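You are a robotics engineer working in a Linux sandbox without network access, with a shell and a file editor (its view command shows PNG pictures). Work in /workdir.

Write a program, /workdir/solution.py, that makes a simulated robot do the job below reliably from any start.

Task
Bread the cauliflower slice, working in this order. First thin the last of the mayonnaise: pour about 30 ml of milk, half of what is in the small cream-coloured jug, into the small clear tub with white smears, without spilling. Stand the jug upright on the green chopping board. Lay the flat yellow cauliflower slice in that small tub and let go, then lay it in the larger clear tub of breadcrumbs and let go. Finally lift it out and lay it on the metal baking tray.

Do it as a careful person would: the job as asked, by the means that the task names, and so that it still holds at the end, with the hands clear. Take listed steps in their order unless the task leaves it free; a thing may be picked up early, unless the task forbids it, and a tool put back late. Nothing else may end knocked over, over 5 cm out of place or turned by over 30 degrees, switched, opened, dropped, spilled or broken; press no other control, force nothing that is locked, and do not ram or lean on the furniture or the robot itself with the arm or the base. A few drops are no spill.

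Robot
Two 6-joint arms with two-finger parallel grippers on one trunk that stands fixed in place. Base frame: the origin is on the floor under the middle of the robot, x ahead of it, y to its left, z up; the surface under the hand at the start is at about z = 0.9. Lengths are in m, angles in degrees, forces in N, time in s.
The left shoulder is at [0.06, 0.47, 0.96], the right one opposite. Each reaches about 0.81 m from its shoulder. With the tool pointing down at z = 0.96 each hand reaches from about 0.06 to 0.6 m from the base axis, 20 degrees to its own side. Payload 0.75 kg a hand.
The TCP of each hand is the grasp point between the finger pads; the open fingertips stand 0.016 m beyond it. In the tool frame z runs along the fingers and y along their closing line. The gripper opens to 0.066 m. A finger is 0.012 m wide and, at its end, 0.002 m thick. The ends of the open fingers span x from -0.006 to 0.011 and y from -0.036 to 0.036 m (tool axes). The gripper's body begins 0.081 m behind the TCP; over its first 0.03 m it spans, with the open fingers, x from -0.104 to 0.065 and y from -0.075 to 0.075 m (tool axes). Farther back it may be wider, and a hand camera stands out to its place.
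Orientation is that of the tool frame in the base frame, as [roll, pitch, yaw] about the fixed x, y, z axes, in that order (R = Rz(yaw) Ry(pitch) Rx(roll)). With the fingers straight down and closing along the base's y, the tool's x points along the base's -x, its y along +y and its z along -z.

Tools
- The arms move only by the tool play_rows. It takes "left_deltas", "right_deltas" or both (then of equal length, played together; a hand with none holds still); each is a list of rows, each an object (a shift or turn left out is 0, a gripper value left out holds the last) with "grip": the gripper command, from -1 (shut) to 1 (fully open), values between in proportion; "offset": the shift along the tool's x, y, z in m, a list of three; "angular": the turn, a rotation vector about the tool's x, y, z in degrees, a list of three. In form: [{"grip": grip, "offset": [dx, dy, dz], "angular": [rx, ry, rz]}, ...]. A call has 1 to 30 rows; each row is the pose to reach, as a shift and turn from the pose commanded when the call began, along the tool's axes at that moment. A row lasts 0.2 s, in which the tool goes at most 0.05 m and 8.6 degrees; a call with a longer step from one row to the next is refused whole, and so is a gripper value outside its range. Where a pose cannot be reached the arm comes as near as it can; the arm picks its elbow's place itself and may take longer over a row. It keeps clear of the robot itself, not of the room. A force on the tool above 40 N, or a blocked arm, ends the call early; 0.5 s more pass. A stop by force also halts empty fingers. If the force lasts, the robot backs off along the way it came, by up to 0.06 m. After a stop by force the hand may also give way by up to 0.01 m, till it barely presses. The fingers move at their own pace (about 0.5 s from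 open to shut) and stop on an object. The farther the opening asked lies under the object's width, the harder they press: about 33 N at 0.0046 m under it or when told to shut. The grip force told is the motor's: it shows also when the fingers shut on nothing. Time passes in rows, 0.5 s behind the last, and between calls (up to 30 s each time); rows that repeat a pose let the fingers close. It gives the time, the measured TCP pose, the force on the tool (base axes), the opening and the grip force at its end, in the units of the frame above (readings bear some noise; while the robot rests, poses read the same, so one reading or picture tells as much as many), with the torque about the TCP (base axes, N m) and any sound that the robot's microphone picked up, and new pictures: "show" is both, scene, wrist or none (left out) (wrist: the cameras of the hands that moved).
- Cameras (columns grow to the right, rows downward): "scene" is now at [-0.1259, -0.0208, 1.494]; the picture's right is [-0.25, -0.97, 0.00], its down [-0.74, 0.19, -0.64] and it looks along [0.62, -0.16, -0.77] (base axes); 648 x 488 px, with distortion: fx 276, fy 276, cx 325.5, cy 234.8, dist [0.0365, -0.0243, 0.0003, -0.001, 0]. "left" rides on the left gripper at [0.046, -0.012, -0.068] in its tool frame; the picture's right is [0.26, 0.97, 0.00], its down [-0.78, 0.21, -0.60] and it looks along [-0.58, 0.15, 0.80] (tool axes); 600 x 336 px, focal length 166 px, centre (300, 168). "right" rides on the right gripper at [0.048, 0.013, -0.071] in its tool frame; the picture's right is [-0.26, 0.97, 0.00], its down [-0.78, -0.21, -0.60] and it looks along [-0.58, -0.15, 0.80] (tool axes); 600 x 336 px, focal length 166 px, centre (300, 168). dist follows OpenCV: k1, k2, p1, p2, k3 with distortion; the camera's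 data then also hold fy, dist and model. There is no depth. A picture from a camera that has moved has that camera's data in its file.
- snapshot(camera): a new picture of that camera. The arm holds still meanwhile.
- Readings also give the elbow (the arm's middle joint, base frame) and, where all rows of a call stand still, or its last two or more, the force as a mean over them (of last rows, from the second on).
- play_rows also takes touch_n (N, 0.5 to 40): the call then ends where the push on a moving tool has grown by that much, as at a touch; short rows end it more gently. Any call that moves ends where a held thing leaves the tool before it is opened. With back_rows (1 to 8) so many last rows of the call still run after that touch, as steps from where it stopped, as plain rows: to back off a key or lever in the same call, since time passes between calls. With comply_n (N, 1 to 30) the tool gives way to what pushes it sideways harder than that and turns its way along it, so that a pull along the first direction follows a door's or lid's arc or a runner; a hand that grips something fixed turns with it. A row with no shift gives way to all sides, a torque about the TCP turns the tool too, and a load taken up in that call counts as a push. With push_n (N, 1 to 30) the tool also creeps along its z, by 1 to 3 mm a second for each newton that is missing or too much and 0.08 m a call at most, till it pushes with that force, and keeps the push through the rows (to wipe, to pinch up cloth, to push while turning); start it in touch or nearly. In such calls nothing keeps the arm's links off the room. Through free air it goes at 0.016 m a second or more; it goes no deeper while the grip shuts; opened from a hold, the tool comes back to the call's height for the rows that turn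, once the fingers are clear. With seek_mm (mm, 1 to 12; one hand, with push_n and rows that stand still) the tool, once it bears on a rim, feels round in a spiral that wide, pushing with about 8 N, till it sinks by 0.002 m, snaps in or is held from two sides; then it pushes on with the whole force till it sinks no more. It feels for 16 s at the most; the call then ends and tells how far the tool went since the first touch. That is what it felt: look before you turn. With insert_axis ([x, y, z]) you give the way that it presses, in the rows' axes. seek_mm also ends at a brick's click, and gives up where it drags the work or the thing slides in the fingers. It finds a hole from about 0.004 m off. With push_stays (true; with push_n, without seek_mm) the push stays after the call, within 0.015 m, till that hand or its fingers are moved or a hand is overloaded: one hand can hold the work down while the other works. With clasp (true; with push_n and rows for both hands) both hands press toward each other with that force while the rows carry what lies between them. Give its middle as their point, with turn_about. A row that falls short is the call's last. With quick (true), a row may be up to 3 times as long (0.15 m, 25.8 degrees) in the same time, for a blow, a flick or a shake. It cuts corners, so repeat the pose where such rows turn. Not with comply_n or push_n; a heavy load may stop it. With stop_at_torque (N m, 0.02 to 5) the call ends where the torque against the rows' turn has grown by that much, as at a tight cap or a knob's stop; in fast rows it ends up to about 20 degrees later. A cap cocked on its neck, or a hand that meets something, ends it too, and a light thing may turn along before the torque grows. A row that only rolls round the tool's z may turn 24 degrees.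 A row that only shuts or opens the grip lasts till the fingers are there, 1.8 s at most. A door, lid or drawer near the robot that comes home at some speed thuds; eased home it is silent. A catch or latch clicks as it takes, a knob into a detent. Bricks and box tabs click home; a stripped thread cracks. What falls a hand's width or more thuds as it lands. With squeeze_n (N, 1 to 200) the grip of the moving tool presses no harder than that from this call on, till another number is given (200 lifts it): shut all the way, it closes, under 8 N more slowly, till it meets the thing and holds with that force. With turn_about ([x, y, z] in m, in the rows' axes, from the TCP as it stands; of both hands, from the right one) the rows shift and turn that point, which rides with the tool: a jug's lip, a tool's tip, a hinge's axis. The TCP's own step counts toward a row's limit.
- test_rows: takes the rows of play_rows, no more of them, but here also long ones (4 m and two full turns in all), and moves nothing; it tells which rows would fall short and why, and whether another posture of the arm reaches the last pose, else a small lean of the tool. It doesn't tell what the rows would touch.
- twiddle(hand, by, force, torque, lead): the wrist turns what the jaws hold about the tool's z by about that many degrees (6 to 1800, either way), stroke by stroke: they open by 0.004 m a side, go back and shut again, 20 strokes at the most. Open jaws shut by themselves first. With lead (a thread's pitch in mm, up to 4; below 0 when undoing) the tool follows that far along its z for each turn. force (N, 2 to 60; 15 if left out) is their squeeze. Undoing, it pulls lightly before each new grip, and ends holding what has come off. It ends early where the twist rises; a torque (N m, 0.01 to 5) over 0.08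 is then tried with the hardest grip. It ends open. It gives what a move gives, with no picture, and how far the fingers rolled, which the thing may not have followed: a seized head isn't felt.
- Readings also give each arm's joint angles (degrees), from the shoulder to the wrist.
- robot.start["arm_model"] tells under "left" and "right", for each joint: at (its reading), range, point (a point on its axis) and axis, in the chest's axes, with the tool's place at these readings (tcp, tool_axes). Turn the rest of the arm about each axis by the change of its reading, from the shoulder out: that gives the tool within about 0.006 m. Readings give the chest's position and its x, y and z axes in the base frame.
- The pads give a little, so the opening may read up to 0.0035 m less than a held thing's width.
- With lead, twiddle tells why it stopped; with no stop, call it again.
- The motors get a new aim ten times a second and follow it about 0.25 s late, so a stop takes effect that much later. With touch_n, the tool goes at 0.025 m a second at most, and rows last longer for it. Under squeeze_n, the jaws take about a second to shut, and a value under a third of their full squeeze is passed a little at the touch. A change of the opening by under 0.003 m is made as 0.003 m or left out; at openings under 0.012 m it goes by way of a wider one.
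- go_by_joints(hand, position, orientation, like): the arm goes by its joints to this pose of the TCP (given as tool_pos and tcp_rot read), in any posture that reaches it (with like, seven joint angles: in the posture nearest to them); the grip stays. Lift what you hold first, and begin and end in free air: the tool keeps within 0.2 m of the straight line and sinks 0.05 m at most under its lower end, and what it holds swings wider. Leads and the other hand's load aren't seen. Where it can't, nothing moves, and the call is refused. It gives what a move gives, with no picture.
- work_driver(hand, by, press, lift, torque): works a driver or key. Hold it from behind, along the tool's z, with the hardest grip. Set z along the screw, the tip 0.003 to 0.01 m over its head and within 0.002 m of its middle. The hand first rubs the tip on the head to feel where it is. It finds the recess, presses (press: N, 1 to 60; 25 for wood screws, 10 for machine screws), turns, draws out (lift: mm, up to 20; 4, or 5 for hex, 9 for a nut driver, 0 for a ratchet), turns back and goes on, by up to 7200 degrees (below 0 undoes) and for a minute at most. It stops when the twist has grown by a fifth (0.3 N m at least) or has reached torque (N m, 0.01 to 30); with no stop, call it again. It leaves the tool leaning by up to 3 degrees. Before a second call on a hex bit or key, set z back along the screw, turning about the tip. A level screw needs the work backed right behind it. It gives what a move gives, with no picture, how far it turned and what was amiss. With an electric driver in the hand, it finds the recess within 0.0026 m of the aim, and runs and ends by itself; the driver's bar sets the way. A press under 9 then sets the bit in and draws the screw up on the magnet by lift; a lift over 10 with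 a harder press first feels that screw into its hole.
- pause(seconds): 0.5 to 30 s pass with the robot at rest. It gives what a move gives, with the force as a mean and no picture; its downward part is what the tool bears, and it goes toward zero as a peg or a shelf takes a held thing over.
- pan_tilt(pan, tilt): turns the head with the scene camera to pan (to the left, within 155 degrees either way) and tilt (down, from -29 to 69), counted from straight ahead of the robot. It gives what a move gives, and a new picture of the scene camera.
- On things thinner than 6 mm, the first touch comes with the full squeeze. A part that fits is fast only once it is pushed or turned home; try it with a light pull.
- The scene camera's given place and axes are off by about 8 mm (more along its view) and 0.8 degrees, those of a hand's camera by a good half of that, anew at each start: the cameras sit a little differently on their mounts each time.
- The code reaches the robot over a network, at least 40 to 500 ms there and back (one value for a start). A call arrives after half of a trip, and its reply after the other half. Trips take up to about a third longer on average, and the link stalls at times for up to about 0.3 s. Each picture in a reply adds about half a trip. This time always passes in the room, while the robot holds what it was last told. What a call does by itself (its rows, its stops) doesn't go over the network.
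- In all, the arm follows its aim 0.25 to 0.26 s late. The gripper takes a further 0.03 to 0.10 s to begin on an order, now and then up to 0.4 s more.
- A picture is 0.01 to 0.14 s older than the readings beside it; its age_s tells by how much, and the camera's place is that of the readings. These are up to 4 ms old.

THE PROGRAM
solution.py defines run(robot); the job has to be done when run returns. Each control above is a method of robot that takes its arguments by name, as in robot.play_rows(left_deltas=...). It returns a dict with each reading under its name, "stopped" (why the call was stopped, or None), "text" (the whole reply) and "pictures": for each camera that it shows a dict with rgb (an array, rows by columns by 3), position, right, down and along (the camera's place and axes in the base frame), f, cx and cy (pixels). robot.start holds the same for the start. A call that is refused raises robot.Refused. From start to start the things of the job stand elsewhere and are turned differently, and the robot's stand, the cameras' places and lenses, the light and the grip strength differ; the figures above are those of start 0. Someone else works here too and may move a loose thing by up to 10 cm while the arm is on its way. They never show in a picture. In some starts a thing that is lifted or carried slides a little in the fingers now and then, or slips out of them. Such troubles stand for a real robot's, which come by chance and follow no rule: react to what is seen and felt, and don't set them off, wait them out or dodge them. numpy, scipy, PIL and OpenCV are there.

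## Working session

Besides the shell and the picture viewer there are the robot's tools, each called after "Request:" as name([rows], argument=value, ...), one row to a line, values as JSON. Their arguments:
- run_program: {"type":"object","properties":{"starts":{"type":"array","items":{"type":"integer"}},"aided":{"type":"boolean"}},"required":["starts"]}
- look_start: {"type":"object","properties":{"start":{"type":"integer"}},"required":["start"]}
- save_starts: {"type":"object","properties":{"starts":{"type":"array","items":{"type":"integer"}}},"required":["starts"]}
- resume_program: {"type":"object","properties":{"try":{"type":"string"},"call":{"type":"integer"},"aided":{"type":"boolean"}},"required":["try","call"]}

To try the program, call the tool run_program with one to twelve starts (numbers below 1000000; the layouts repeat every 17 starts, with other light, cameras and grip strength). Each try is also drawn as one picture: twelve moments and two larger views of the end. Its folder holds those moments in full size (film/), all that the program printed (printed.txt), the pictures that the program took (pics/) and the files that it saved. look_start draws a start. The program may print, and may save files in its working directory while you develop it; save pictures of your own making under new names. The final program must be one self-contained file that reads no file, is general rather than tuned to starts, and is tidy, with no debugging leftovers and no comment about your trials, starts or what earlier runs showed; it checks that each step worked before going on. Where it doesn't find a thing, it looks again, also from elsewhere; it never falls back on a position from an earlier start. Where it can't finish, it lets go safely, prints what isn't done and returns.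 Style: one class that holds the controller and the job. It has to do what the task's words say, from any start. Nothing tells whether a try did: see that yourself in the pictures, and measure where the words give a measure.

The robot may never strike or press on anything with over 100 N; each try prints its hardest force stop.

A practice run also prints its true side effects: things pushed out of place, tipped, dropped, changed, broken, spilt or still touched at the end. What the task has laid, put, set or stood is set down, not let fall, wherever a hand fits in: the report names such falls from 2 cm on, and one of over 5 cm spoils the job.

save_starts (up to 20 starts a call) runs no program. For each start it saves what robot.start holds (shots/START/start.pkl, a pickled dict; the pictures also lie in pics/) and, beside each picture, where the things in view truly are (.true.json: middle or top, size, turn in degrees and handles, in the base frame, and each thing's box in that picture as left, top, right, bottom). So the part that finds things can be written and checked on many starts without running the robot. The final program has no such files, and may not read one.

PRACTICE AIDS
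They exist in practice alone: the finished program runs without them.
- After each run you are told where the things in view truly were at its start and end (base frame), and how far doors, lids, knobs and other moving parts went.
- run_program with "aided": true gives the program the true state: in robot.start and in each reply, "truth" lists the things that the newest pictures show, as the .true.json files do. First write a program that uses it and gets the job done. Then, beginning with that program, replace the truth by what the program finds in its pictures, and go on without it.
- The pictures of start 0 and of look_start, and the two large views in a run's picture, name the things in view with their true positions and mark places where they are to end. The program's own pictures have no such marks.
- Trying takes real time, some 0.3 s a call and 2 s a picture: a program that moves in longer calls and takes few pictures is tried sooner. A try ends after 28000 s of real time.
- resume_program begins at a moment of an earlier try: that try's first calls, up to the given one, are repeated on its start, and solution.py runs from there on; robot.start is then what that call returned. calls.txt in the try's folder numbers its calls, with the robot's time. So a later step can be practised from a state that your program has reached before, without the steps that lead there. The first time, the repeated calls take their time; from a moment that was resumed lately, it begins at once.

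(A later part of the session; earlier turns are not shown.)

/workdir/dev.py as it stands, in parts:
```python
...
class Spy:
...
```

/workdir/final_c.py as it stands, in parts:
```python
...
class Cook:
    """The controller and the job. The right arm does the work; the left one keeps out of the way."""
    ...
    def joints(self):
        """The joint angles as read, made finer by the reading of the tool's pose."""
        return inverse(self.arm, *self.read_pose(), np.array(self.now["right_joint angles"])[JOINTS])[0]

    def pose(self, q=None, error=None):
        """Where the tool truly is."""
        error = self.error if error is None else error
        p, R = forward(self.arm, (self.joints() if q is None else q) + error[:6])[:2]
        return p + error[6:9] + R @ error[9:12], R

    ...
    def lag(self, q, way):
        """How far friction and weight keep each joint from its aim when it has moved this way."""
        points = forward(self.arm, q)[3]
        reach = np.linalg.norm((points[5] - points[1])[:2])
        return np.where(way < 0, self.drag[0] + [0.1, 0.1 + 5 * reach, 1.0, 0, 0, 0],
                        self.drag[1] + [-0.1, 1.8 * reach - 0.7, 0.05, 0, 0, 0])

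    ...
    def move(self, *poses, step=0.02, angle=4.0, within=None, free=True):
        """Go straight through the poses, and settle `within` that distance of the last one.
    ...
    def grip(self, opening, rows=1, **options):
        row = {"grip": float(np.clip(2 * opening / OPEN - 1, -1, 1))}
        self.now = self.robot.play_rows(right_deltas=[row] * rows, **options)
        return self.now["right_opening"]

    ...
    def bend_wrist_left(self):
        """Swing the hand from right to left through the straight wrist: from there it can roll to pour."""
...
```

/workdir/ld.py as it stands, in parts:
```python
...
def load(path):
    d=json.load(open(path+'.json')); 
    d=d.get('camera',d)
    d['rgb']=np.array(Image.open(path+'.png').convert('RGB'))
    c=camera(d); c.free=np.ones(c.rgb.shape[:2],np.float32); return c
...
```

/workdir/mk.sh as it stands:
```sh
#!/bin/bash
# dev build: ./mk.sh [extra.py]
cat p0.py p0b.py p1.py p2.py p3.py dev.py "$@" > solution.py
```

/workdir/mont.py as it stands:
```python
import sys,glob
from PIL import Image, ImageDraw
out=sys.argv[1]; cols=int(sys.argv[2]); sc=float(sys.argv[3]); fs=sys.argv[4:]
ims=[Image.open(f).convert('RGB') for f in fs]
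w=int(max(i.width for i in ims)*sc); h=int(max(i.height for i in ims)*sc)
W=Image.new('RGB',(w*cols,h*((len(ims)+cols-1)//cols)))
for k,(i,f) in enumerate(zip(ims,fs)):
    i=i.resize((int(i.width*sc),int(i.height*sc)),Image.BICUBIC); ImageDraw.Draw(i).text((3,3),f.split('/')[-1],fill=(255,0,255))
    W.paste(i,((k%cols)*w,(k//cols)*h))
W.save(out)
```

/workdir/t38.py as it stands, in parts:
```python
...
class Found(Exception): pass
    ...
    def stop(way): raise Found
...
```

View /workdir/v/a.png

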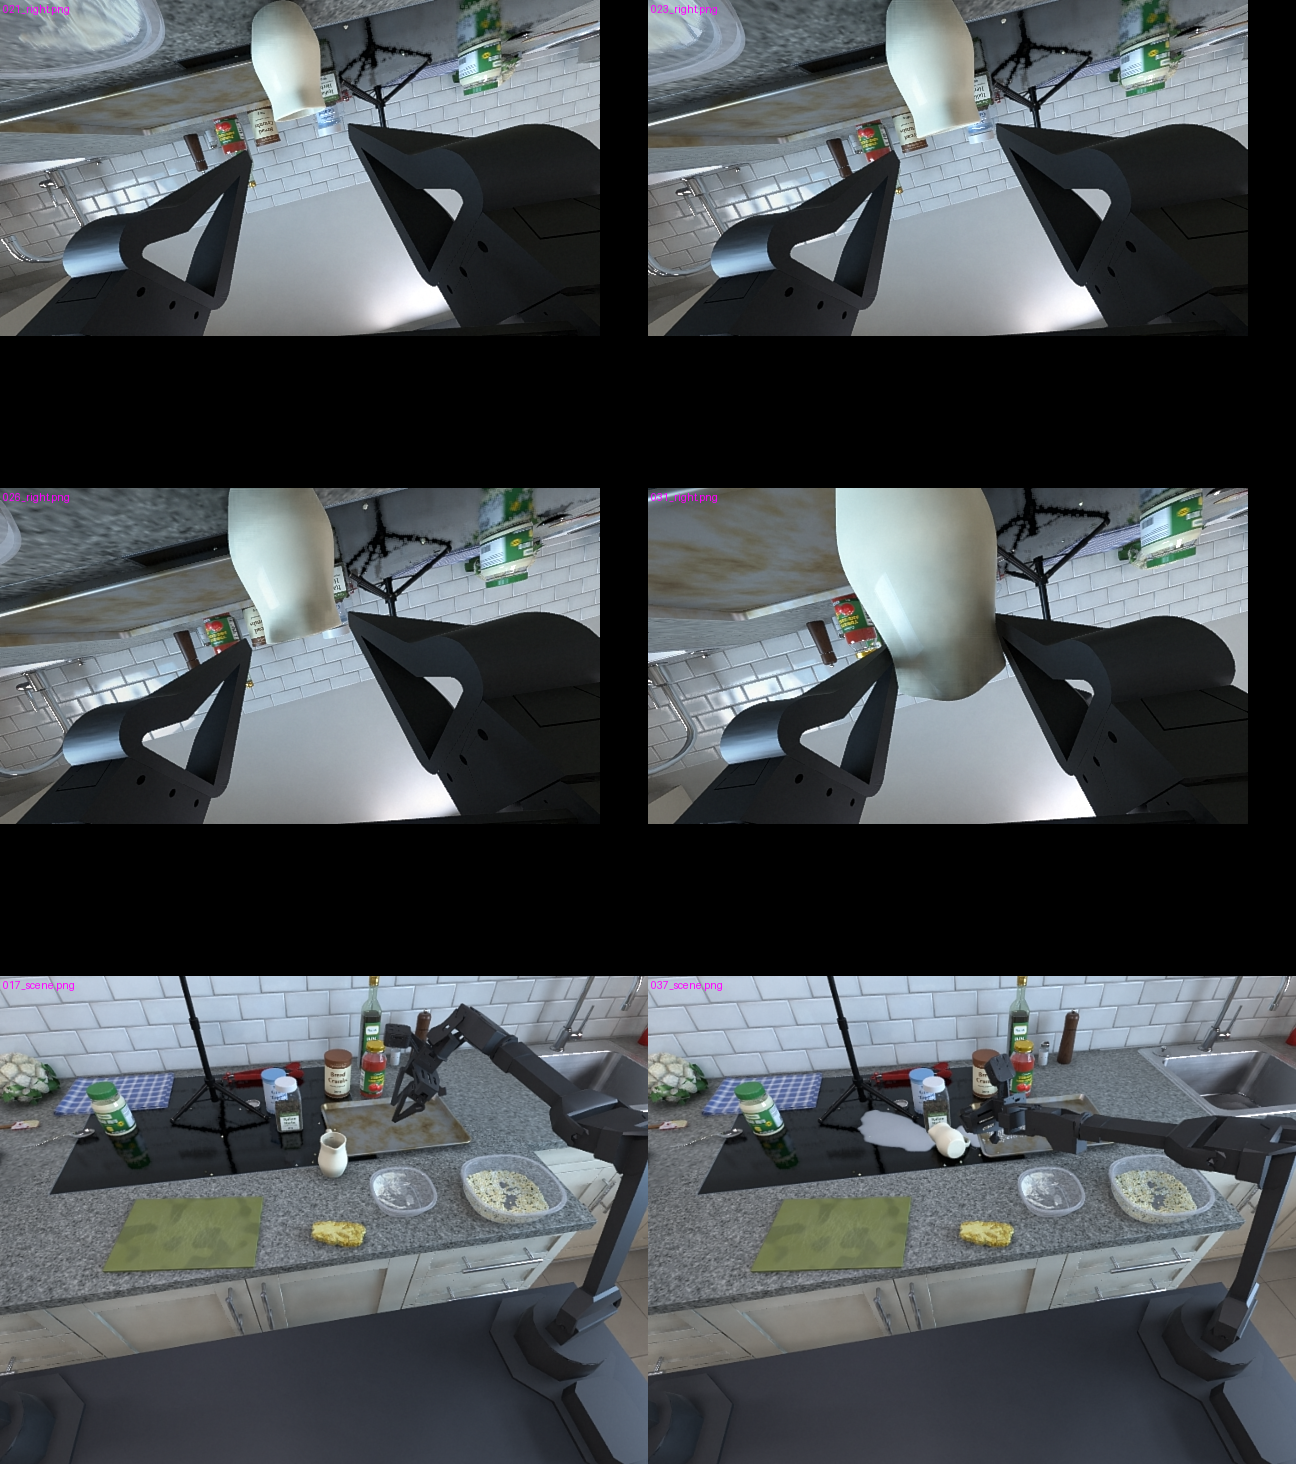

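```bash
cd /workdir
cat > solution.py <<'E'
def run(robot):
    print(robot.start['text'][:900])
    r=robot.snapshot(camera='right')
    r=robot.snapshot(camera='scene')
    for t in r.get('truth') or []:
        if t['name']=='milk jug': print(t)
E
d=runs/065_start177; ls $d/pics | grep png | tr '\n' ' '; cat $d/printed.txt; awk '{printf "%s:%s:%s ", $1,$2,substr($4,1,4)}' $d/calls.txt | cut -c1-6000 | tail -c 2600
```

```text
000_left.png 000_right.png 000_scene.png 003_scene.png 005_right.png 008_right.png 011_right.png 014_scene.png 016_right.png 017_scene.png 021_right.png 023_right.png 028_right.png 041_right.png 045_scene.png 049_right.png 064_right.png 065_scene.png 080_scene.png 082_scene.png 084_scene.png 086_scene.png 088_scene.png 090_scene.png 092_scene.png 094_scene.png 096_scene.png 098_scene.png 100_scene.png 102_scene.png 104_scene.png 106_scene.png 108_scene.png 110_scene.png 112_scene.png 114_scene.png 116_scene.png 118_scene.png 120_scene.png 122_scene.png 124_scene.png 130_scene.png 131_scene.png 132_scene.png 133_scene.png 137_right.png 138_scene.png 150_scene.png 151_scene.png 155_scene.png 158_right.png 160_right.png 171_scene.png 173_right.png 175_right.png 181_scene.png 183_scene.png 184_right.png 191_scene.png 192_right.png 194_scene.png 196_right.png 198_right.png 207_scene.png 209_right.png 211_right.png 217_scene.png 219_scene.png 220_right.png 228_scene.png 229_right.png 231_scene.png 233_right.png 238_right.png 243_scene.png 250_scene.png 252_right.png 254_right.png 259_scene.png 261_scene.png 262_right.png 272_scene.png 273_right.png 40.9:play 79:141.3:snap 80:144.1:play 81:144.4:snap 82:147.1:play 83:147.5:snap 84:150.0:play 85:150.4:snap 86:152.8:play 87:153.1:snap 88:155.6:play 89:156.1:snap 90:158.7:play 91:159.1:snap 92:161.4:play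 93:161.7:snap 94:164.5:play 95:164.8:snap 96:166.9:play 97:167.3:snap 98:170.0:play 99:170.3:snap 100:173.3:play 101:173.6:snap 102:176.4:play 103:176.8:snap 104:179.2:play 105:179.6:snap 106:182.2:play 107:182.6:snap 108:185.2:play 109:185.5:snap 110:190.0:paus 111:192.5:play 112:194.3:paus 113:200.4:play 114:200.7:snap 115:201.3:snap 116:203.9:snap 117:204.7:snap 118:219.1:play 119:220.6:play 120:220.9:snap 121:221.7:snap 122:224.3:play 123:225.3:play 124:227.7:play 125:228.8:play 126:230.0:play 127:231.1:play 128:232.4:play 129:236.6:play 130:237.9:play 131:239.9:go_b 132:240.3:snap 133:241.2:snap 134:243.3:play 135:246.0:go_b 136:248.7:go_b 137:249.0:snap 138:253.3:go_b 139:255.1:play 140:255.4:snap 141:260.7:play 142:261.1:snap 143:263.7:play 144:267.0:play 145:270.4:play 146:271.5:go_b 147:274.2:play 148:276.8:play 149:279.0:play 150:280.1:play 151:280.4:snap 152:282.9:play 153:283.3:snap 154:288.4:play 155:288.8:snap 156:291.5:play 157:294.6:play 158:296.9:play 159:299.0:play 160:299.4:snap 161:304.5:play 162:304.9:snap 163:305.4:snap 164:309.3:play 165:312.2:play 166:313.3:play 167:314.8:play 168:316.9:play 169:319.0:play 170:319.4:snap 171:319.9:snap 172:322.6:play 173:323.0:snap 174:324.7:play 175:325.2:snap 176:330.5:play 177:330.9:snap 178:333.6:play 179:336.5:play 180:338.6:play 181:342.0:play 182:343.1:go_b 183:345.0:play 184:346.7:play 185:347.1:snap 186:349.4:play 187:349.8:snap 188:355.5:play 189:355.8:snap 190:358.3:play 191:361.4:play 192:363.7:play 193:365.8:play 194:366.2:snap 195:371.2:play 196:371.7:snap 197:372.2:snap 198:376.4:play 199:377.5:play 200:380.5:play 201:381.6:play 202:383.9:play 203:386.2:play 204:388.3:play 205:388.6:snap 206:389.2:snap 207:392.1:play 208:392.5:snap 209:395.2:play 210:395.6:snap 211:398.0:play 212:399.1:play 213:400.2:play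 214:401.4:play 215:401.8:snap 216:404.3:play 217:407.3:play 218:409.7:play 219:411.8:play 220:412.1:snap 221:418.5:play 222:419.6:go_b 223:421.9:play 224:424.5:play 225:426.0:play 226:427.1:play 227:427.4:snap 228:430.1:play 229:430.4:snap 230:432.9:play 231:433.2:snap 232:435.9:play 233:439.1:play 234:441.4:play 235:443.5:play 236:443.9:snap 237:446.2:play 238:446.5:snap 239:447.1:snap 240:450.9:play 241:452.0:play 242:453.1:play 243:454.1:play 244:457.1:play 245:458.1:play 246:459.4:play 247:461.5:play 248:463.7:play 249:464.1:snap 250:464.6:snap 251:467.9:play 252:470.0:go_b 
```

Request:
resume_program(try="065_start175", call=27, aided=true)

```text
start 175: the program ran to its end; ended at 63 s after 2 calls; force stops 0; side effects: milk jug tipped; spilled 54 ml or g; milk jug was dropped, not set down; something was spilt; picture: runs/066_start175/film.png
truly, at the start (base frame, m): milk jug middle [0.568, -0.14, 0.95], turned 0.0 degrees; mayonnaise tub middle [0.419, -0.281, 0.92], turned 177.0 degrees; chopping board top [0.403, 0.205, 0.907], turned 82.0 degrees; narrow cauliflower slice middle [0.338, -0.113, 0.908], turned -108.0 degrees; mayo tub top [0.419, -0.281, 0.904], turned 177.0 degrees; crumb tub top [0.383, -0.527, 0.904], turned -1.0 degrees; tray top [0.72, -0.35, 0.904], turned -90.0 degrees; crumb tub middle [0.383, -0.527, 0.926], turned -1.0 degrees; chopping board middle [0.403, 0.205, 0.903], turned 82.0 degrees; top right drawer unit drawer middle [0.509, -0.5, 0.781], slid to 0.0 (shut 0.0, open 0.475)
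truly, at the end (base frame, m): milk jug middle [0.651, -0.085, 0.929], turned -74.0 degrees; mayonnaise tub middle [0.419, -0.281, 0.92], turned 177.0 degrees; chopping board top [0.403, 0.205, 0.907], turned 82.0 degrees; narrow cauliflower slice middle [0.338, -0.113, 0.908], turned -108.0 degrees; mayo tub top [0.419, -0.281, 0.904], turned 177.0 degrees; crumb tub top [0.383, -0.527, 0.904], turned -1.0 degrees; herb jar lid middle [0.78, -0.05, 1.028], turned -90.0 degrees; herb jar middle [0.78, -0.05, 0.967], turned -90.0 degrees; baking tray middle [0.72, -0.351, 0.909], turned -90.0 degrees; topping canister lid middle [0.877, -0.022, 1.011], turned -70.0 degrees; grated topping canister middle [0.877, -0.022, 0.956], turned -70.0 degrees; breadcrumb canister lid middle [0.95, -0.23, 1.019], turned -100.0 degrees; lid middle [0.92, -0.34, 1.054], turned -80.0 degrees; spare lid middle [0.9, 0.055, 0.906], turned -90.0 degrees; breadcrumb canister middle [0.95, -0.23, 0.96], turned -100.0 degrees; chopping board middle [0.403, 0.205, 0.903], turned 82.0 degrees
truly, parts that move: top right drawer unit drawer slides from 0 (shut) to 475 (open) mm: 0 at the start, 0 to 0 on the way, 0 at the end
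clock: 62.6
left_tool_pos: [0.2911, 0.6007, 1.1771]
left_tcp_rot: [180.0, -0.5, -150.1]
left_ft_force: [-2.3, -0.1, -4.7]
left_torque: [0.17, -0.33, -0.07]
left_opening: 0.0661
left_grip_force: 0.1
left_joint angles: [-29.5, -13.4, 0.0, 81.6, 0.0, 112.3, 0.4]
left_elbow: [0.0501, 0.4639, 1.2659]
right_tool_pos: [0.5579, -0.1031, 1.0732]
right_tcp_rot: [173.6, 71.6, -155.2]
right_ft_force: [1.3, 0.2, -0.4]
right_torque: [0.01, -0.02, 0.12]
right_opening: 0.0482
right_grip_force: 0.0
right_joint angles: [38.5, 17.0, 0.0, 91.2, -87.8, 6.6, 92.0]
right_elbow: [0.1729, -0.3799, 1.229]
right joints allow a turn about the tool's z of: [90.0, -270.0]
chest position: [-0.0003, -0.0002, 0.96]
chest axes: [[1.0, 0.0, 0.0], [0.0, 1.0, 0.0], [0.0, 0.0, 1.0]]
head pan, tilt: [-9.0, 46.9]
stopped in row 5 (right hand): the held thing left the tool; the commanded pose is now the measured one
{'name': 'milk jug', 'centre': [0.651, -0.085, 0.929], 'size': [0.115, 0.075, 0.1], 'yaw': -74.0, 'tilt': 96, 'foot_top_z': [0.867, 0.991], 'handles': [[0.677, -0.128, 0.907]]}
```

```bash
cd /workdir; cat > solution.py <<'E'
import numpy as np
from scipy.spatial.transform import Rotation as Ro
def show(robot,r,tag):
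    s=robot.snapshot(camera='right')
    t=[t for t in s.get('truth') or [] if t['name']=='milk jug']
    print(tag,r['clock'],r['right_tool_pos'],r['right_tcp_rot'],r['right_opening'],r['right_grip_force'],r['right_joint angles'],r['stopped'],t and (t[0]['centre'],t[0]['yaw'],t[0]['tilt'],t[0]['foot_top_z']))
def run(robot):
    show(robot,robot.start,'start')
    r=robot.pause(seconds=3)
    show(robot,r,'rest')
E
d=runs/065_start177; python mont.py v/a.png 3 0.7 $d/pics/160_right.png $d/pics/171_scene.png $d/pics/173_right.png $d/pics/175_right.png $d/pics/184_right.png $d/pics/192_right.png $d/pics/198_right.png $d/pics/207_scene.png $d/pics/211_right.png $d/pics/220_right.png $d/pics/229_right.png $d/pics/238_right.png $d/pics/243_scene.png $d/pics/250_scene.png $d/pics/252_right.png
```

```text
(no output)
```

Request:
resume_program(try="065_start175", call=26, aided=true)

```text
start 175: the program ran to its end; ended at 65 s after 3 calls; force stops 0; side effects: milk jug is still touched; picture: runs/067_start175/film.png
truly, at the start (base frame, m): milk jug middle [0.568, -0.14, 0.95], turned 0.0 degrees; mayonnaise tub middle [0.419, -0.281, 0.92], turned 177.0 degrees; chopping board top [0.403, 0.205, 0.907], turned 82.0 degrees; narrow cauliflower slice middle [0.338, -0.113, 0.908], turned -108.0 degrees; mayo tub top [0.419, -0.281, 0.904], turned 177.0 degrees; crumb tub top [0.383, -0.527, 0.904], turned -1.0 degrees; tray top [0.72, -0.35, 0.904], turned -90.0 degrees; crumb tub middle [0.383, -0.527, 0.926], turned -1.0 degrees; chopping board middle [0.403, 0.205, 0.903], turned 82.0 degrees; top right drawer unit drawer middle [0.509, -0.5, 0.781], slid to 0.0 (shut 0.0, open 0.475)
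truly, at the end (base frame, m): milk jug middle [0.567, -0.142, 1.011], turned 2.0 degrees; mayonnaise tub middle [0.419, -0.281, 0.92], turned 177.0 degrees; chopping board top [0.403, 0.205, 0.907], turned 82.0 degrees; narrow cauliflower slice middle [0.338, -0.113, 0.908], turned -108.0 degrees; mayo tub top [0.419, -0.281, 0.904], turned 177.0 degrees; crumb tub top [0.383, -0.527, 0.904], turned -1.0 degrees; tray top [0.72, -0.35, 0.904], turned -90.0 degrees; herb jar lid middle [0.78, -0.05, 1.028], turned -90.0 degrees; herb jar middle [0.78, -0.05, 0.967], turned -90.0 degrees; baking tray middle [0.72, -0.35, 0.909], turned -90.0 degrees; topping canister lid middle [0.877, -0.022, 1.011], turned -70.0 degrees; grated topping canister middle [0.877, -0.022, 0.956], turned -70.0 degrees; chopping board middle [0.403, 0.205, 0.903], turned 82.0 degrees; breadcrumb canister lid middle [0.95, -0.23, 1.019], turned -100.0 degrees; lid middle [0.92, -0.34, 1.054], turned -80.0 degrees; breadcrumb canister middle [0.95, -0.23, 0.96], turned -100.0 degrees
truly, parts that move: top right drawer unit drawer slides from 0 (shut) to 475 (open) mm: 0 at the start, 0 to 0 on the way, 0 at the end
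start 60.3 [0.5372, -0.12, 1.0535] [174.8, 66.0, -170.3] 0.0596 7.9 [45.0, 16.4, 0.0, 92.3, -74.1, 28.0, 87.3] None ([0.567, -0.141, 1.011], 2.0, 1, [0.959, 1.062])
rest 64.4 [0.5368, -0.1204, 1.0537] [174.8, 66.0, -170.2] 0.0596 8.4 [45.0, 16.3, 0.0, 92.6, -74.2, 27.8, 87.4] None ([0.567, -0.142, 1.011], 2.0, 1, [0.96, 1.062])
```

View /workdir/v/a.png

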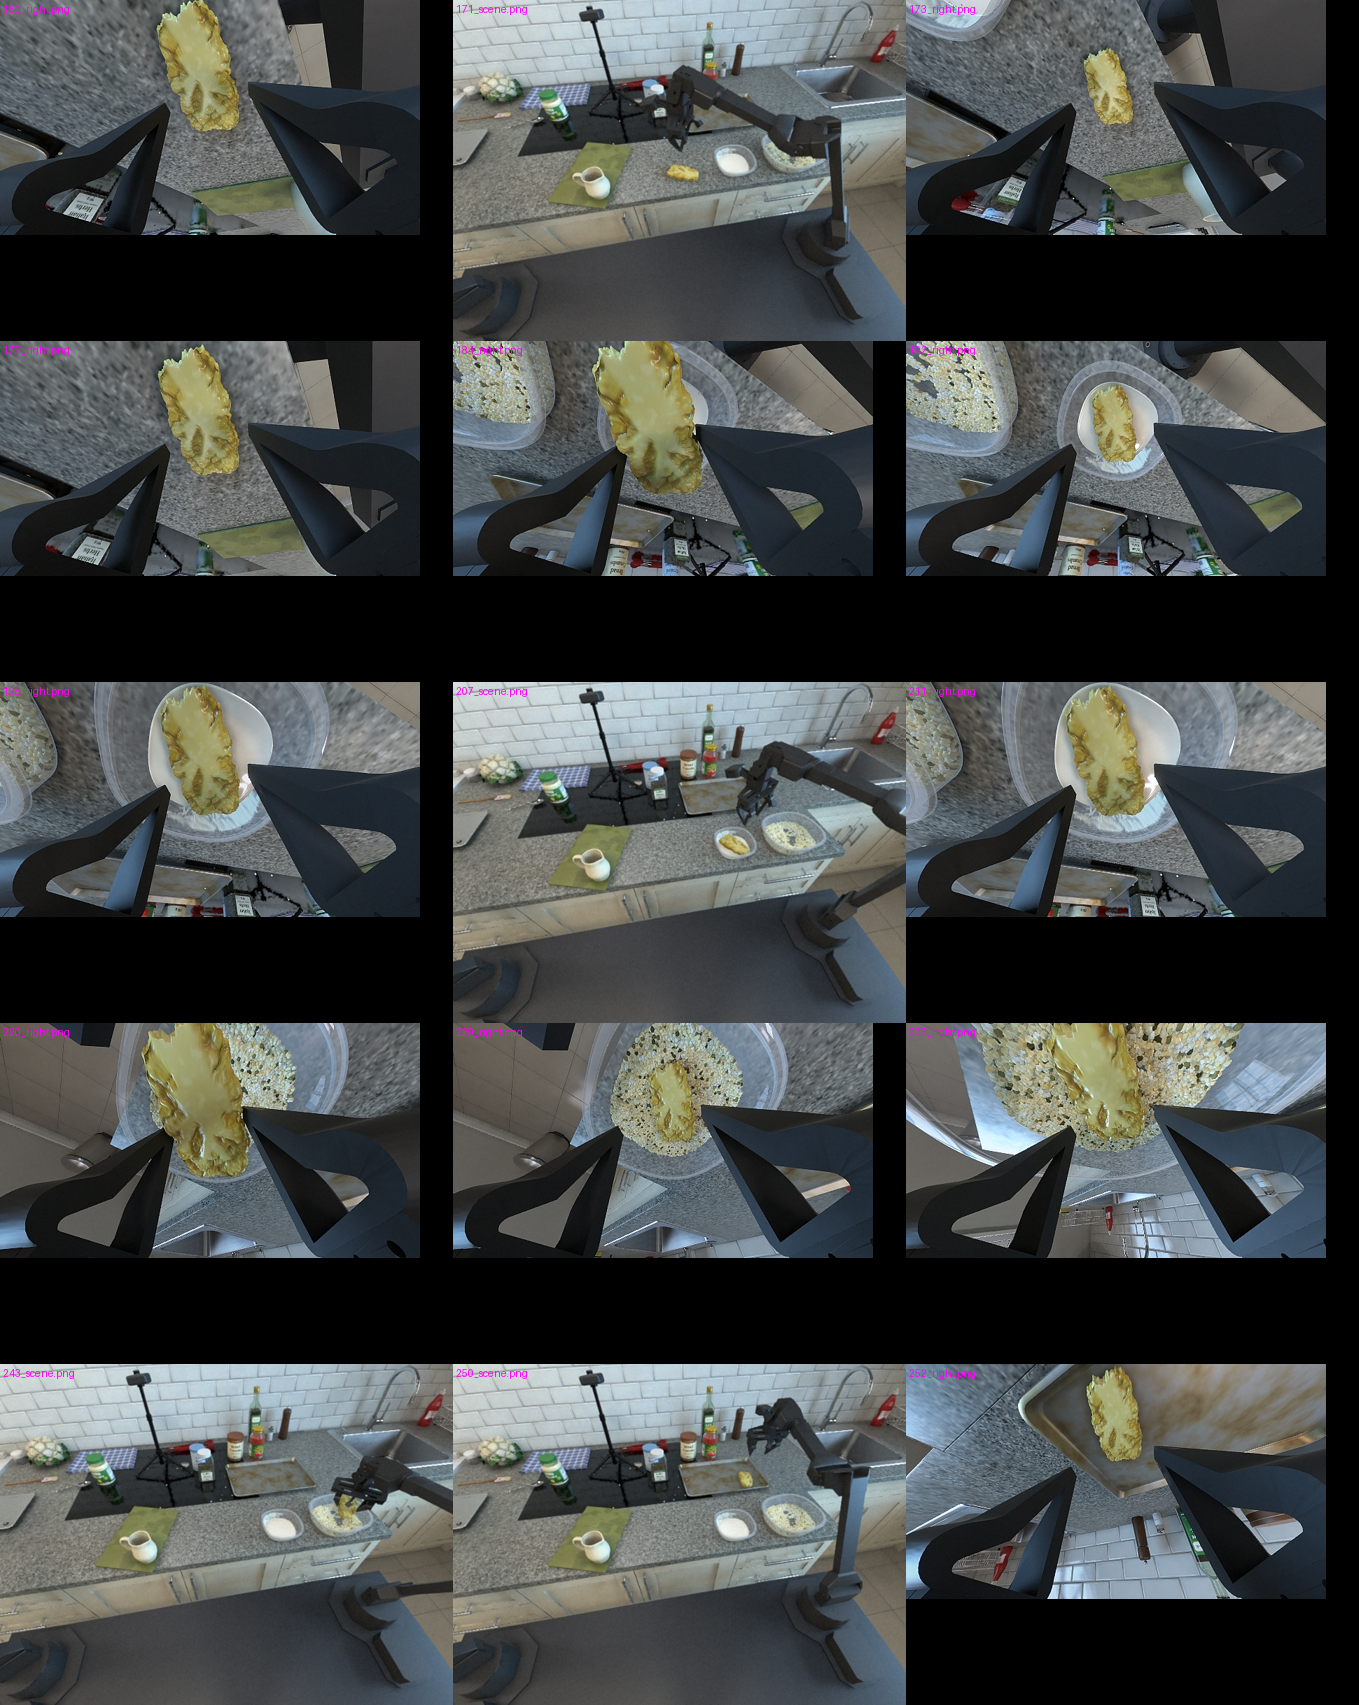

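```bash
cd /workdir; cat > x23.py <<'E'

def run(robot):
    st=pickle.load(open('/workdir/shots/5/start.pkl','rb'))
    spy=Spy(robot); spy.start={**st,**robot.start}
    c=Cook(spy); c.holds='jug'
    c.aim=c.joints()-c.lag(c.joints(),np.zeros(6))*0
    def show(tag):
        s=robot.snapshot(camera='right'); r=c.now
        t=[t for t in s.get('truth') or [] if t['name']=='milk jug']
        print(tag,r['clock'],r['right_tool_pos'],r['right_opening'],r['right_grip_force'],r['right_joint angles'],r['stopped'],t and (t[0]['centre'],t[0]['yaw'],t[0]['tilt']))
    c.grip(0,rows=3,squeeze_n=SQ)
    print('squeeze',SQ,c.now['right_grip_force'])
    try:
        c.bend_wrist_left()
        show('flipped')
        p,R=c.pose()
        c.move((p+[-0.1,-0.1,0.02],R),step=0.012)
    except RuntimeError as e: print('MISHAP',e)
    show('end')
E
echo "SQ=7.5" > xq.py; ./mk.sh xq.py x23.py
```

```text
(no output)
```

Request:
resume_program(try="065_start175", call=26, aided=true)

```text
start 175: the program ran to its end; ended at 67 s after 5 calls; force stops 0; side effects: milk jug tipped; milk jug was dropped, not set down; something was spilt; picture: runs/068_start175/film.png
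truly, at the start (base frame, m): milk jug middle [0.568, -0.14, 0.95], turned 0.0 degrees; mayonnaise tub middle [0.419, -0.281, 0.92], turned 177.0 degrees; chopping board top [0.403, 0.205, 0.907], turned 82.0 degrees; narrow cauliflower slice middle [0.338, -0.113, 0.908], turned -108.0 degrees; mayo tub top [0.419, -0.281, 0.904], turned 177.0 degrees; crumb tub top [0.383, -0.527, 0.904], turned -1.0 degrees; tray top [0.72, -0.35, 0.904], turned -90.0 degrees; crumb tub middle [0.383, -0.527, 0.926], turned -1.0 degrees; chopping board middle [0.403, 0.205, 0.903], turned 82.0 degrees; top right drawer unit drawer middle [0.509, -0.5, 0.781], slid to 0.0 (shut 0.0, open 0.475)
truly, at the end (base frame, m): milk jug middle [0.606, -0.136, 0.936], turned 30.0 degrees; mayonnaise tub middle [0.419, -0.281, 0.92], turned 177.0 degrees; chopping board top [0.403, 0.205, 0.907], turned 82.0 degrees; narrow cauliflower slice middle [0.338, -0.113, 0.908], turned -108.0 degrees; mayo tub top [0.419, -0.281, 0.904], turned 177.0 degrees; crumb tub top [0.383, -0.527, 0.904], turned -1.0 degrees; herb jar lid middle [0.78, -0.05, 1.028], turned -90.0 degrees; herb jar middle [0.78, -0.05, 0.967], turned -90.0 degrees; baking tray middle [0.72, -0.35, 0.909], turned -90.0 degrees; topping canister lid middle [0.877, -0.022, 1.011], turned -70.0 degrees; grated topping canister middle [0.877, -0.022, 0.956], turned -70.0 degrees; breadcrumb canister lid middle [0.95, -0.23, 1.019], turned -100.0 degrees; lid middle [0.92, -0.34, 1.054], turned -80.0 degrees; breadcrumb canister middle [0.95, -0.23, 0.96], turned -100.0 degrees; spare lid middle [0.9, 0.055, 0.906], turned -90.0 degrees; chopping board middle [0.403, 0.205, 0.903], turned 82.0 degrees
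truly, parts that move: top right drawer unit drawer slides from 0 (shut) to 475 (open) mm: 0 at the start, 0 to 0 on the way, 0 at the end
squeeze 7.5 7.9
MISHAP the jug is not in the fingers
end 66.6 [0.5572, -0.1063, 1.0871] 0.0241 0.1 [39.3, 16.0, 0.0, 90.6, -84.6, 9.6, 90.9] None ([0.606, -0.136, 0.936], 30.0, 59)
```

```bash
cd /workdir; cat runs/068_start175/log.txt; echo "SQ=200" > xq.py; ./mk.sh xq.py x23.py
```

```text
      TRUE milk jug [0.567, -0.141, 1.011] 2.0 1 [0.96, 1.062]
      TRUE mayonnaise tub [0.419, -0.281, 0.92] 177.0 0 [0.9, 0.94]
      TRUE narrow cauliflower slice [0.338, -0.113, 0.908] -108.0 0 [0.9, 0.916]
      TRUE baking tray [0.72, -0.35, 0.909] -90.0 0 [0.9, 0.918]
      TRUE chopping board [0.403, 0.205, 0.903] 82.0 0 [0.9, 0.907]
      TRUE milk jug [0.567, -0.142, 1.015] 1.0 1 [0.964, 1.066]
      TRUE milk jug [0.606, -0.136, 0.936] 30.0 59 [0.852, 1.02]
65.6 STOP stopped in row 5 (right hand): the held thing left the tool; the commanded pose is now the measured one [0.8, 0.1, 1.0] 0.0365 [ 39.  16.  91. -84.  10.  90.]
```

Request:
resume_program(try="065_start175", call=26, aided=true)

```text
start 175: the program ran to its end; ended at 66 s after 5 calls; force stops 0; side effects: milk jug tipped; spilled 33 ml or g; milk jug was dropped, not set down; something was spilt; picture: runs/069_start175/film.png
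truly, at the start (base frame, m): milk jug middle [0.568, -0.14, 0.95], turned 0.0 degrees; mayonnaise tub middle [0.419, -0.281, 0.92], turned 177.0 degrees; chopping board top [0.403, 0.205, 0.907], turned 82.0 degrees; narrow cauliflower slice middle [0.338, -0.113, 0.908], turned -108.0 degrees; mayo tub top [0.419, -0.281, 0.904], turned 177.0 degrees; crumb tub top [0.383, -0.527, 0.904], turned -1.0 degrees; tray top [0.72, -0.35, 0.904], turned -90.0 degrees; crumb tub middle [0.383, -0.527, 0.926], turned -1.0 degrees; chopping board middle [0.403, 0.205, 0.903], turned 82.0 degrees; top right drawer unit drawer middle [0.509, -0.5, 0.781], slid to 0.0 (shut 0.0, open 0.475)
truly, at the end (base frame, m): milk jug middle [0.637, -0.085, 0.935], turned -68.0 degrees; mayonnaise tub middle [0.419, -0.281, 0.92], turned 177.0 degrees; chopping board top [0.403, 0.205, 0.907], turned 82.0 degrees; narrow cauliflower slice middle [0.338, -0.113, 0.908], turned -108.0 degrees; mayo tub top [0.419, -0.281, 0.904], turned 177.0 degrees; crumb tub top [0.383, -0.527, 0.904], turned -1.0 degrees; herb jar lid middle [0.78, -0.05, 1.028], turned -90.0 degrees; herb jar middle [0.78, -0.05, 0.967], turned -90.0 degrees; baking tray middle [0.72, -0.35, 0.909], turned -90.0 degrees; topping canister lid middle [0.877, -0.022, 1.011], turned -70.0 degrees; grated topping canister middle [0.877, -0.022, 0.956], turned -70.0 degrees; breadcrumb canister lid middle [0.95, -0.23, 1.019], turned -100.0 degrees; lid middle [0.92, -0.34, 1.054], turned -80.0 degrees; breadcrumb canister middle [0.95, -0.23, 0.96], turned -100.0 degrees; chopping board middle [0.403, 0.205, 0.903], turned 82.0 degrees; spare lid middle [0.9, 0.055, 0.906], turned -90.0 degrees
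truly, parts that move: top right drawer unit drawer slides from 0 (shut) to 475 (open) mm: 0 at the start, 0 to 0 on the way, 0 at the end
squeeze 200 31.9
MISHAP the jug is not in the fingers
end 65.3 [0.5566, -0.1065, 1.087] 0.0 25.3 [39.4, 15.9, 0.0, 90.8, -85.1, 9.9, 91.9] None ([0.637, -0.085, 0.935], -68.0, 76)
```

```bash
cd /workdir; cp final_c.py solution.py
d=runs/065_start177; python mont.py v/a.png 3 0.75 $d/pics/254_right.png $d/pics/259_scene.png $d/pics/261_scene.png $d/pics/262_right.png $d/pics/272_scene.png $d/pics/273_right.png; ls $d/film; sed -n 219,252p $d/calls.txt | tr '\n' ';'
```

```text
00_0s.png
01_53s.png
02_116s.png
03_141s.png
04_177s.png
05_205s.png
06_249s.png
07_297s.png
08_347s.png
09_389s.png
10_447s.png
11_470s.png
219 411.8 s play_rows;220 412.1 s snapshot;221 418.5 s play_rows;222 419.6 s go_by_joints;223 421.9 s play_rows;224 424.5 s play_rows;225 426.0 s play_rows;226 427.1 s play_rows;227 427.4 s snapshot;228 430.1 s play_rows;229 430.4 s snapshot;230 432.9 s play_rows;231 433.2 s snapshot;232 435.9 s play_rows;233 439.1 s play_rows;234 441.4 s play_rows;235 443.5 s play_rows;236 443.9 s snapshot;237 446.2 s play_rows;238 446.5 s snapshot;239 447.1 s snapshot;240 450.9 s play_rows;241 452.0 s play_rows;242 453.1 s play_rows;243 454.1 s play_rows;244 457.1 s play_rows;245 458.1 s play_rows;246 459.4 s play_rows;247 461.5 s play_rows;248 463.7 s play_rows;249 464.1 s snapshot;250 464.6 s snapshot;251 467.9 s play_rows;252 470.0 s go_by_joints;
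```

View /workdir/v/a.png

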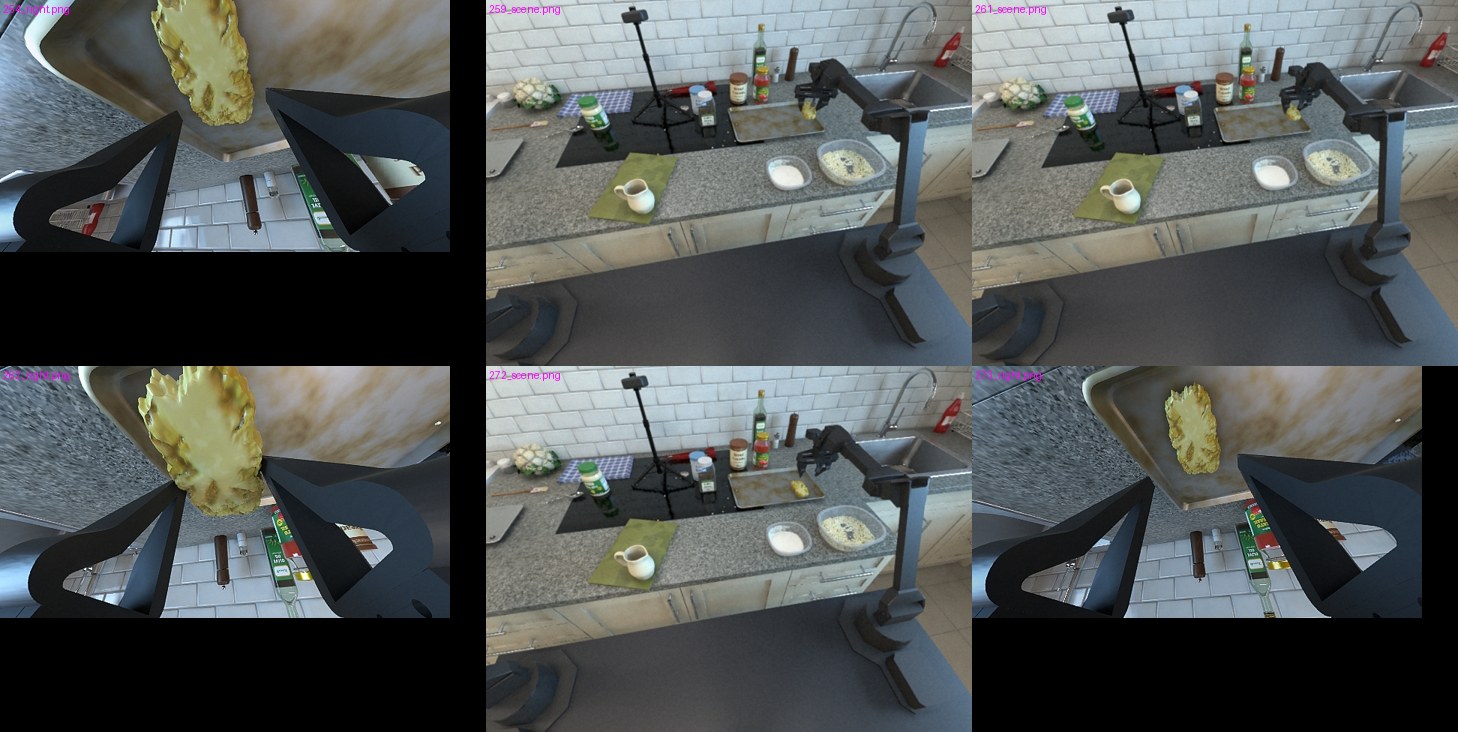

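```bash
cd /workdir; sed -n 1,60p p0b.py; cat ed.py; cat chk.py
```

```text
# ---------------------------------------------------------------- finding things

# Outlines from above, as superellipses: half length and width, power, and the height they lie at.
BOARD = Record(size=(0.15, 0.1), power=12, z=COUNTER + 0.007)
TRAY = Record(size=(0.195, 0.135), power=12, z=COUNTER + 0.012)
JUG = Record(size=(0.045, 0.038), power=2, z=COUNTER + 0.107)
BELLY = Record(size=(0.042, 0.035), power=2, z=COUNTER + 0.04)
SLICE = Record(size=(0.057, 0.029), power=4, z=COUNTER + 0.012)
SMALL_TUB = Record(size=(0.076, 0.075), power=2.55, z=COUNTER + 0.038)
POOL = Record(size=(0.0575, 0.057), power=2.55, z=COUNTER + 0.005)
CRUMB_TUB = Record(size=(0.1005, 0.1074), power=2.55, z=COUNTER + 0.051)
CRUMBS = Record(size=(0.077, 0.08), power=2.55, z=COUNTER + 0.007)
OBSTACLES = {"jug": JUG, "small tub": SMALL_TUB, "crumb tub": CRUMB_TUB, "board": BOARD, "tray": TRAY}
WORK = np.array([[0.12, -0.85], [0.98, 0.62]])


def beyond(shape, offsets):
    """How far points, given in a flat shape's own axes, lie outside its outline."""
    u = np.abs(offsets[..., :2]) / shape.size + 1e-6
    level = (u ** shape.power).sum(-1) ** (1 / shape.power)
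    return (level - 1) / np.linalg.norm((u / level[..., None]) ** (shape.power - 1) / shape.size, axis=-1)


def outside(shape, place, points):
    """The same for points in the base frame and the shape at place = (x, y, yaw)."""
    return beyond(shape, (np.asarray(points)[..., :2] - place[:2]) @ yawed(place[2])[:2, :2])


def tones(cam, area, z, step):
    """Plan view as lightness, yellowness and redness against the counter's grey."""
    rgb, seen, grid = plan_view(cam, *area, z, step)
    red, green, blue = np.moveaxis(blur(rgb, 0.0015 / step) / cam.grey, 2, 0)
    light = (red + green + blue) / 3 + 0.1
    return Record(light=light, yellow=((red + green) / 2 - blue) / light, red=(red - green) / light,
                  seen=seen, grid=grid, step=step)


def search(plan, pitch, *layers):
    """The place (x, y, yaw) that scores best, and the score.

    A layer is (evidence, shape, bands). Each band (from, to, weight) along the shape's outline
    adds its mean evidence times its weight.
    """
    half = int(max(np.hypot(*shape.size) + 0.03 for _, shape, _ in layers) / plan.step)
    offsets = (np.stack(np.mgrid[:2 * half + 1, :2 * half + 1], -1) - half) * plan.step

    def best(yaw):
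        scores = 0
        for evidence, shape, bands in layers:
            distance, template = outside(shape, (0, 0, yaw), offsets), 0
            for low, high, weight in bands:
                band = np.clip(np.minimum(distance - low, high - distance) / plan.step + 0.5, 0, 1)
                template = template + band * weight / band.sum()
            scores = scores + cv2.matchTemplate(np.pad(evidence, half).astype(np.float32),
                                                template.astype(np.float32), cv2.TM_CCORR)
        i, j = np.add(np.unravel_index(scores[1:-1, 1:-1].argmax(), np.subtract(scores.shape, 2)), 1)
        shift = np.array([summit(scores[i - 1:i + 2, j]), summit(scores[i, j - 1:j + 2])])
        return np.r_[plan.grid[i, j, :2] + np.clip(shift, -1, 1) * plan.step, yaw], scores[i, j]
def sub(f,a,b):
    s=open(f).read(); assert s.count(a)==1,(f,a,s.count(a)); open(f,'w').write(s.replace(a,b))
def between(f,a,b,new):
    s=open(f).read(); assert s.count(a)==1 and s.count(b)>=1,(f,a,b); i=s.index(a); j=s.index(b,i); open(f,'w').write(s[:i]+new+s[j:])
"""per start: the wrist pictures of the slice phase, small, one row a start"""
import sys,glob,os
from PIL import Image, ImageDraw
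run=sys.argv[1]; rows=[]
for s in sys.argv[2:]:
    d=f'runs/{run}_start{s}/pics'
    w=sorted(glob.glob(d+'/*_right.png')); sc=sorted(glob.glob(d+'/*_scene.png'))
    n=lambda f:int(os.path.basename(f)[:3])
    # slice phase: after the last long run of scene pictures (the pour) and the jug's last wrist picture
    gaps=[(n(b)-n(a),i) for i,(a,b) in enumerate(zip(w,w[1:]))]
    k=max(gaps)[1]+2
    rows.append((s,w[k:],sc[-1]))
W=max(len(r[1]) for r in rows); cw,ch=92,104
M=Image.new('RGB',(cw*W+300,ch*len(rows)))
for j,(s,w,last) in enumerate(rows):
    M.paste(Image.open(last).convert('RGB').crop((90,130,550,310)).resize((296,ch)),(0,j*ch))
    for i,f in enumerate(w):
        M.paste(Image.open(f).convert('RGB').crop((180,0,420,270)).resize((cw,ch)),(300+i*cw,j*ch))
    ImageDraw.Draw(M).text((3,j*ch+3),s,fill=(255,0,255))
M.save('v/a.png'); print(M.size)
```

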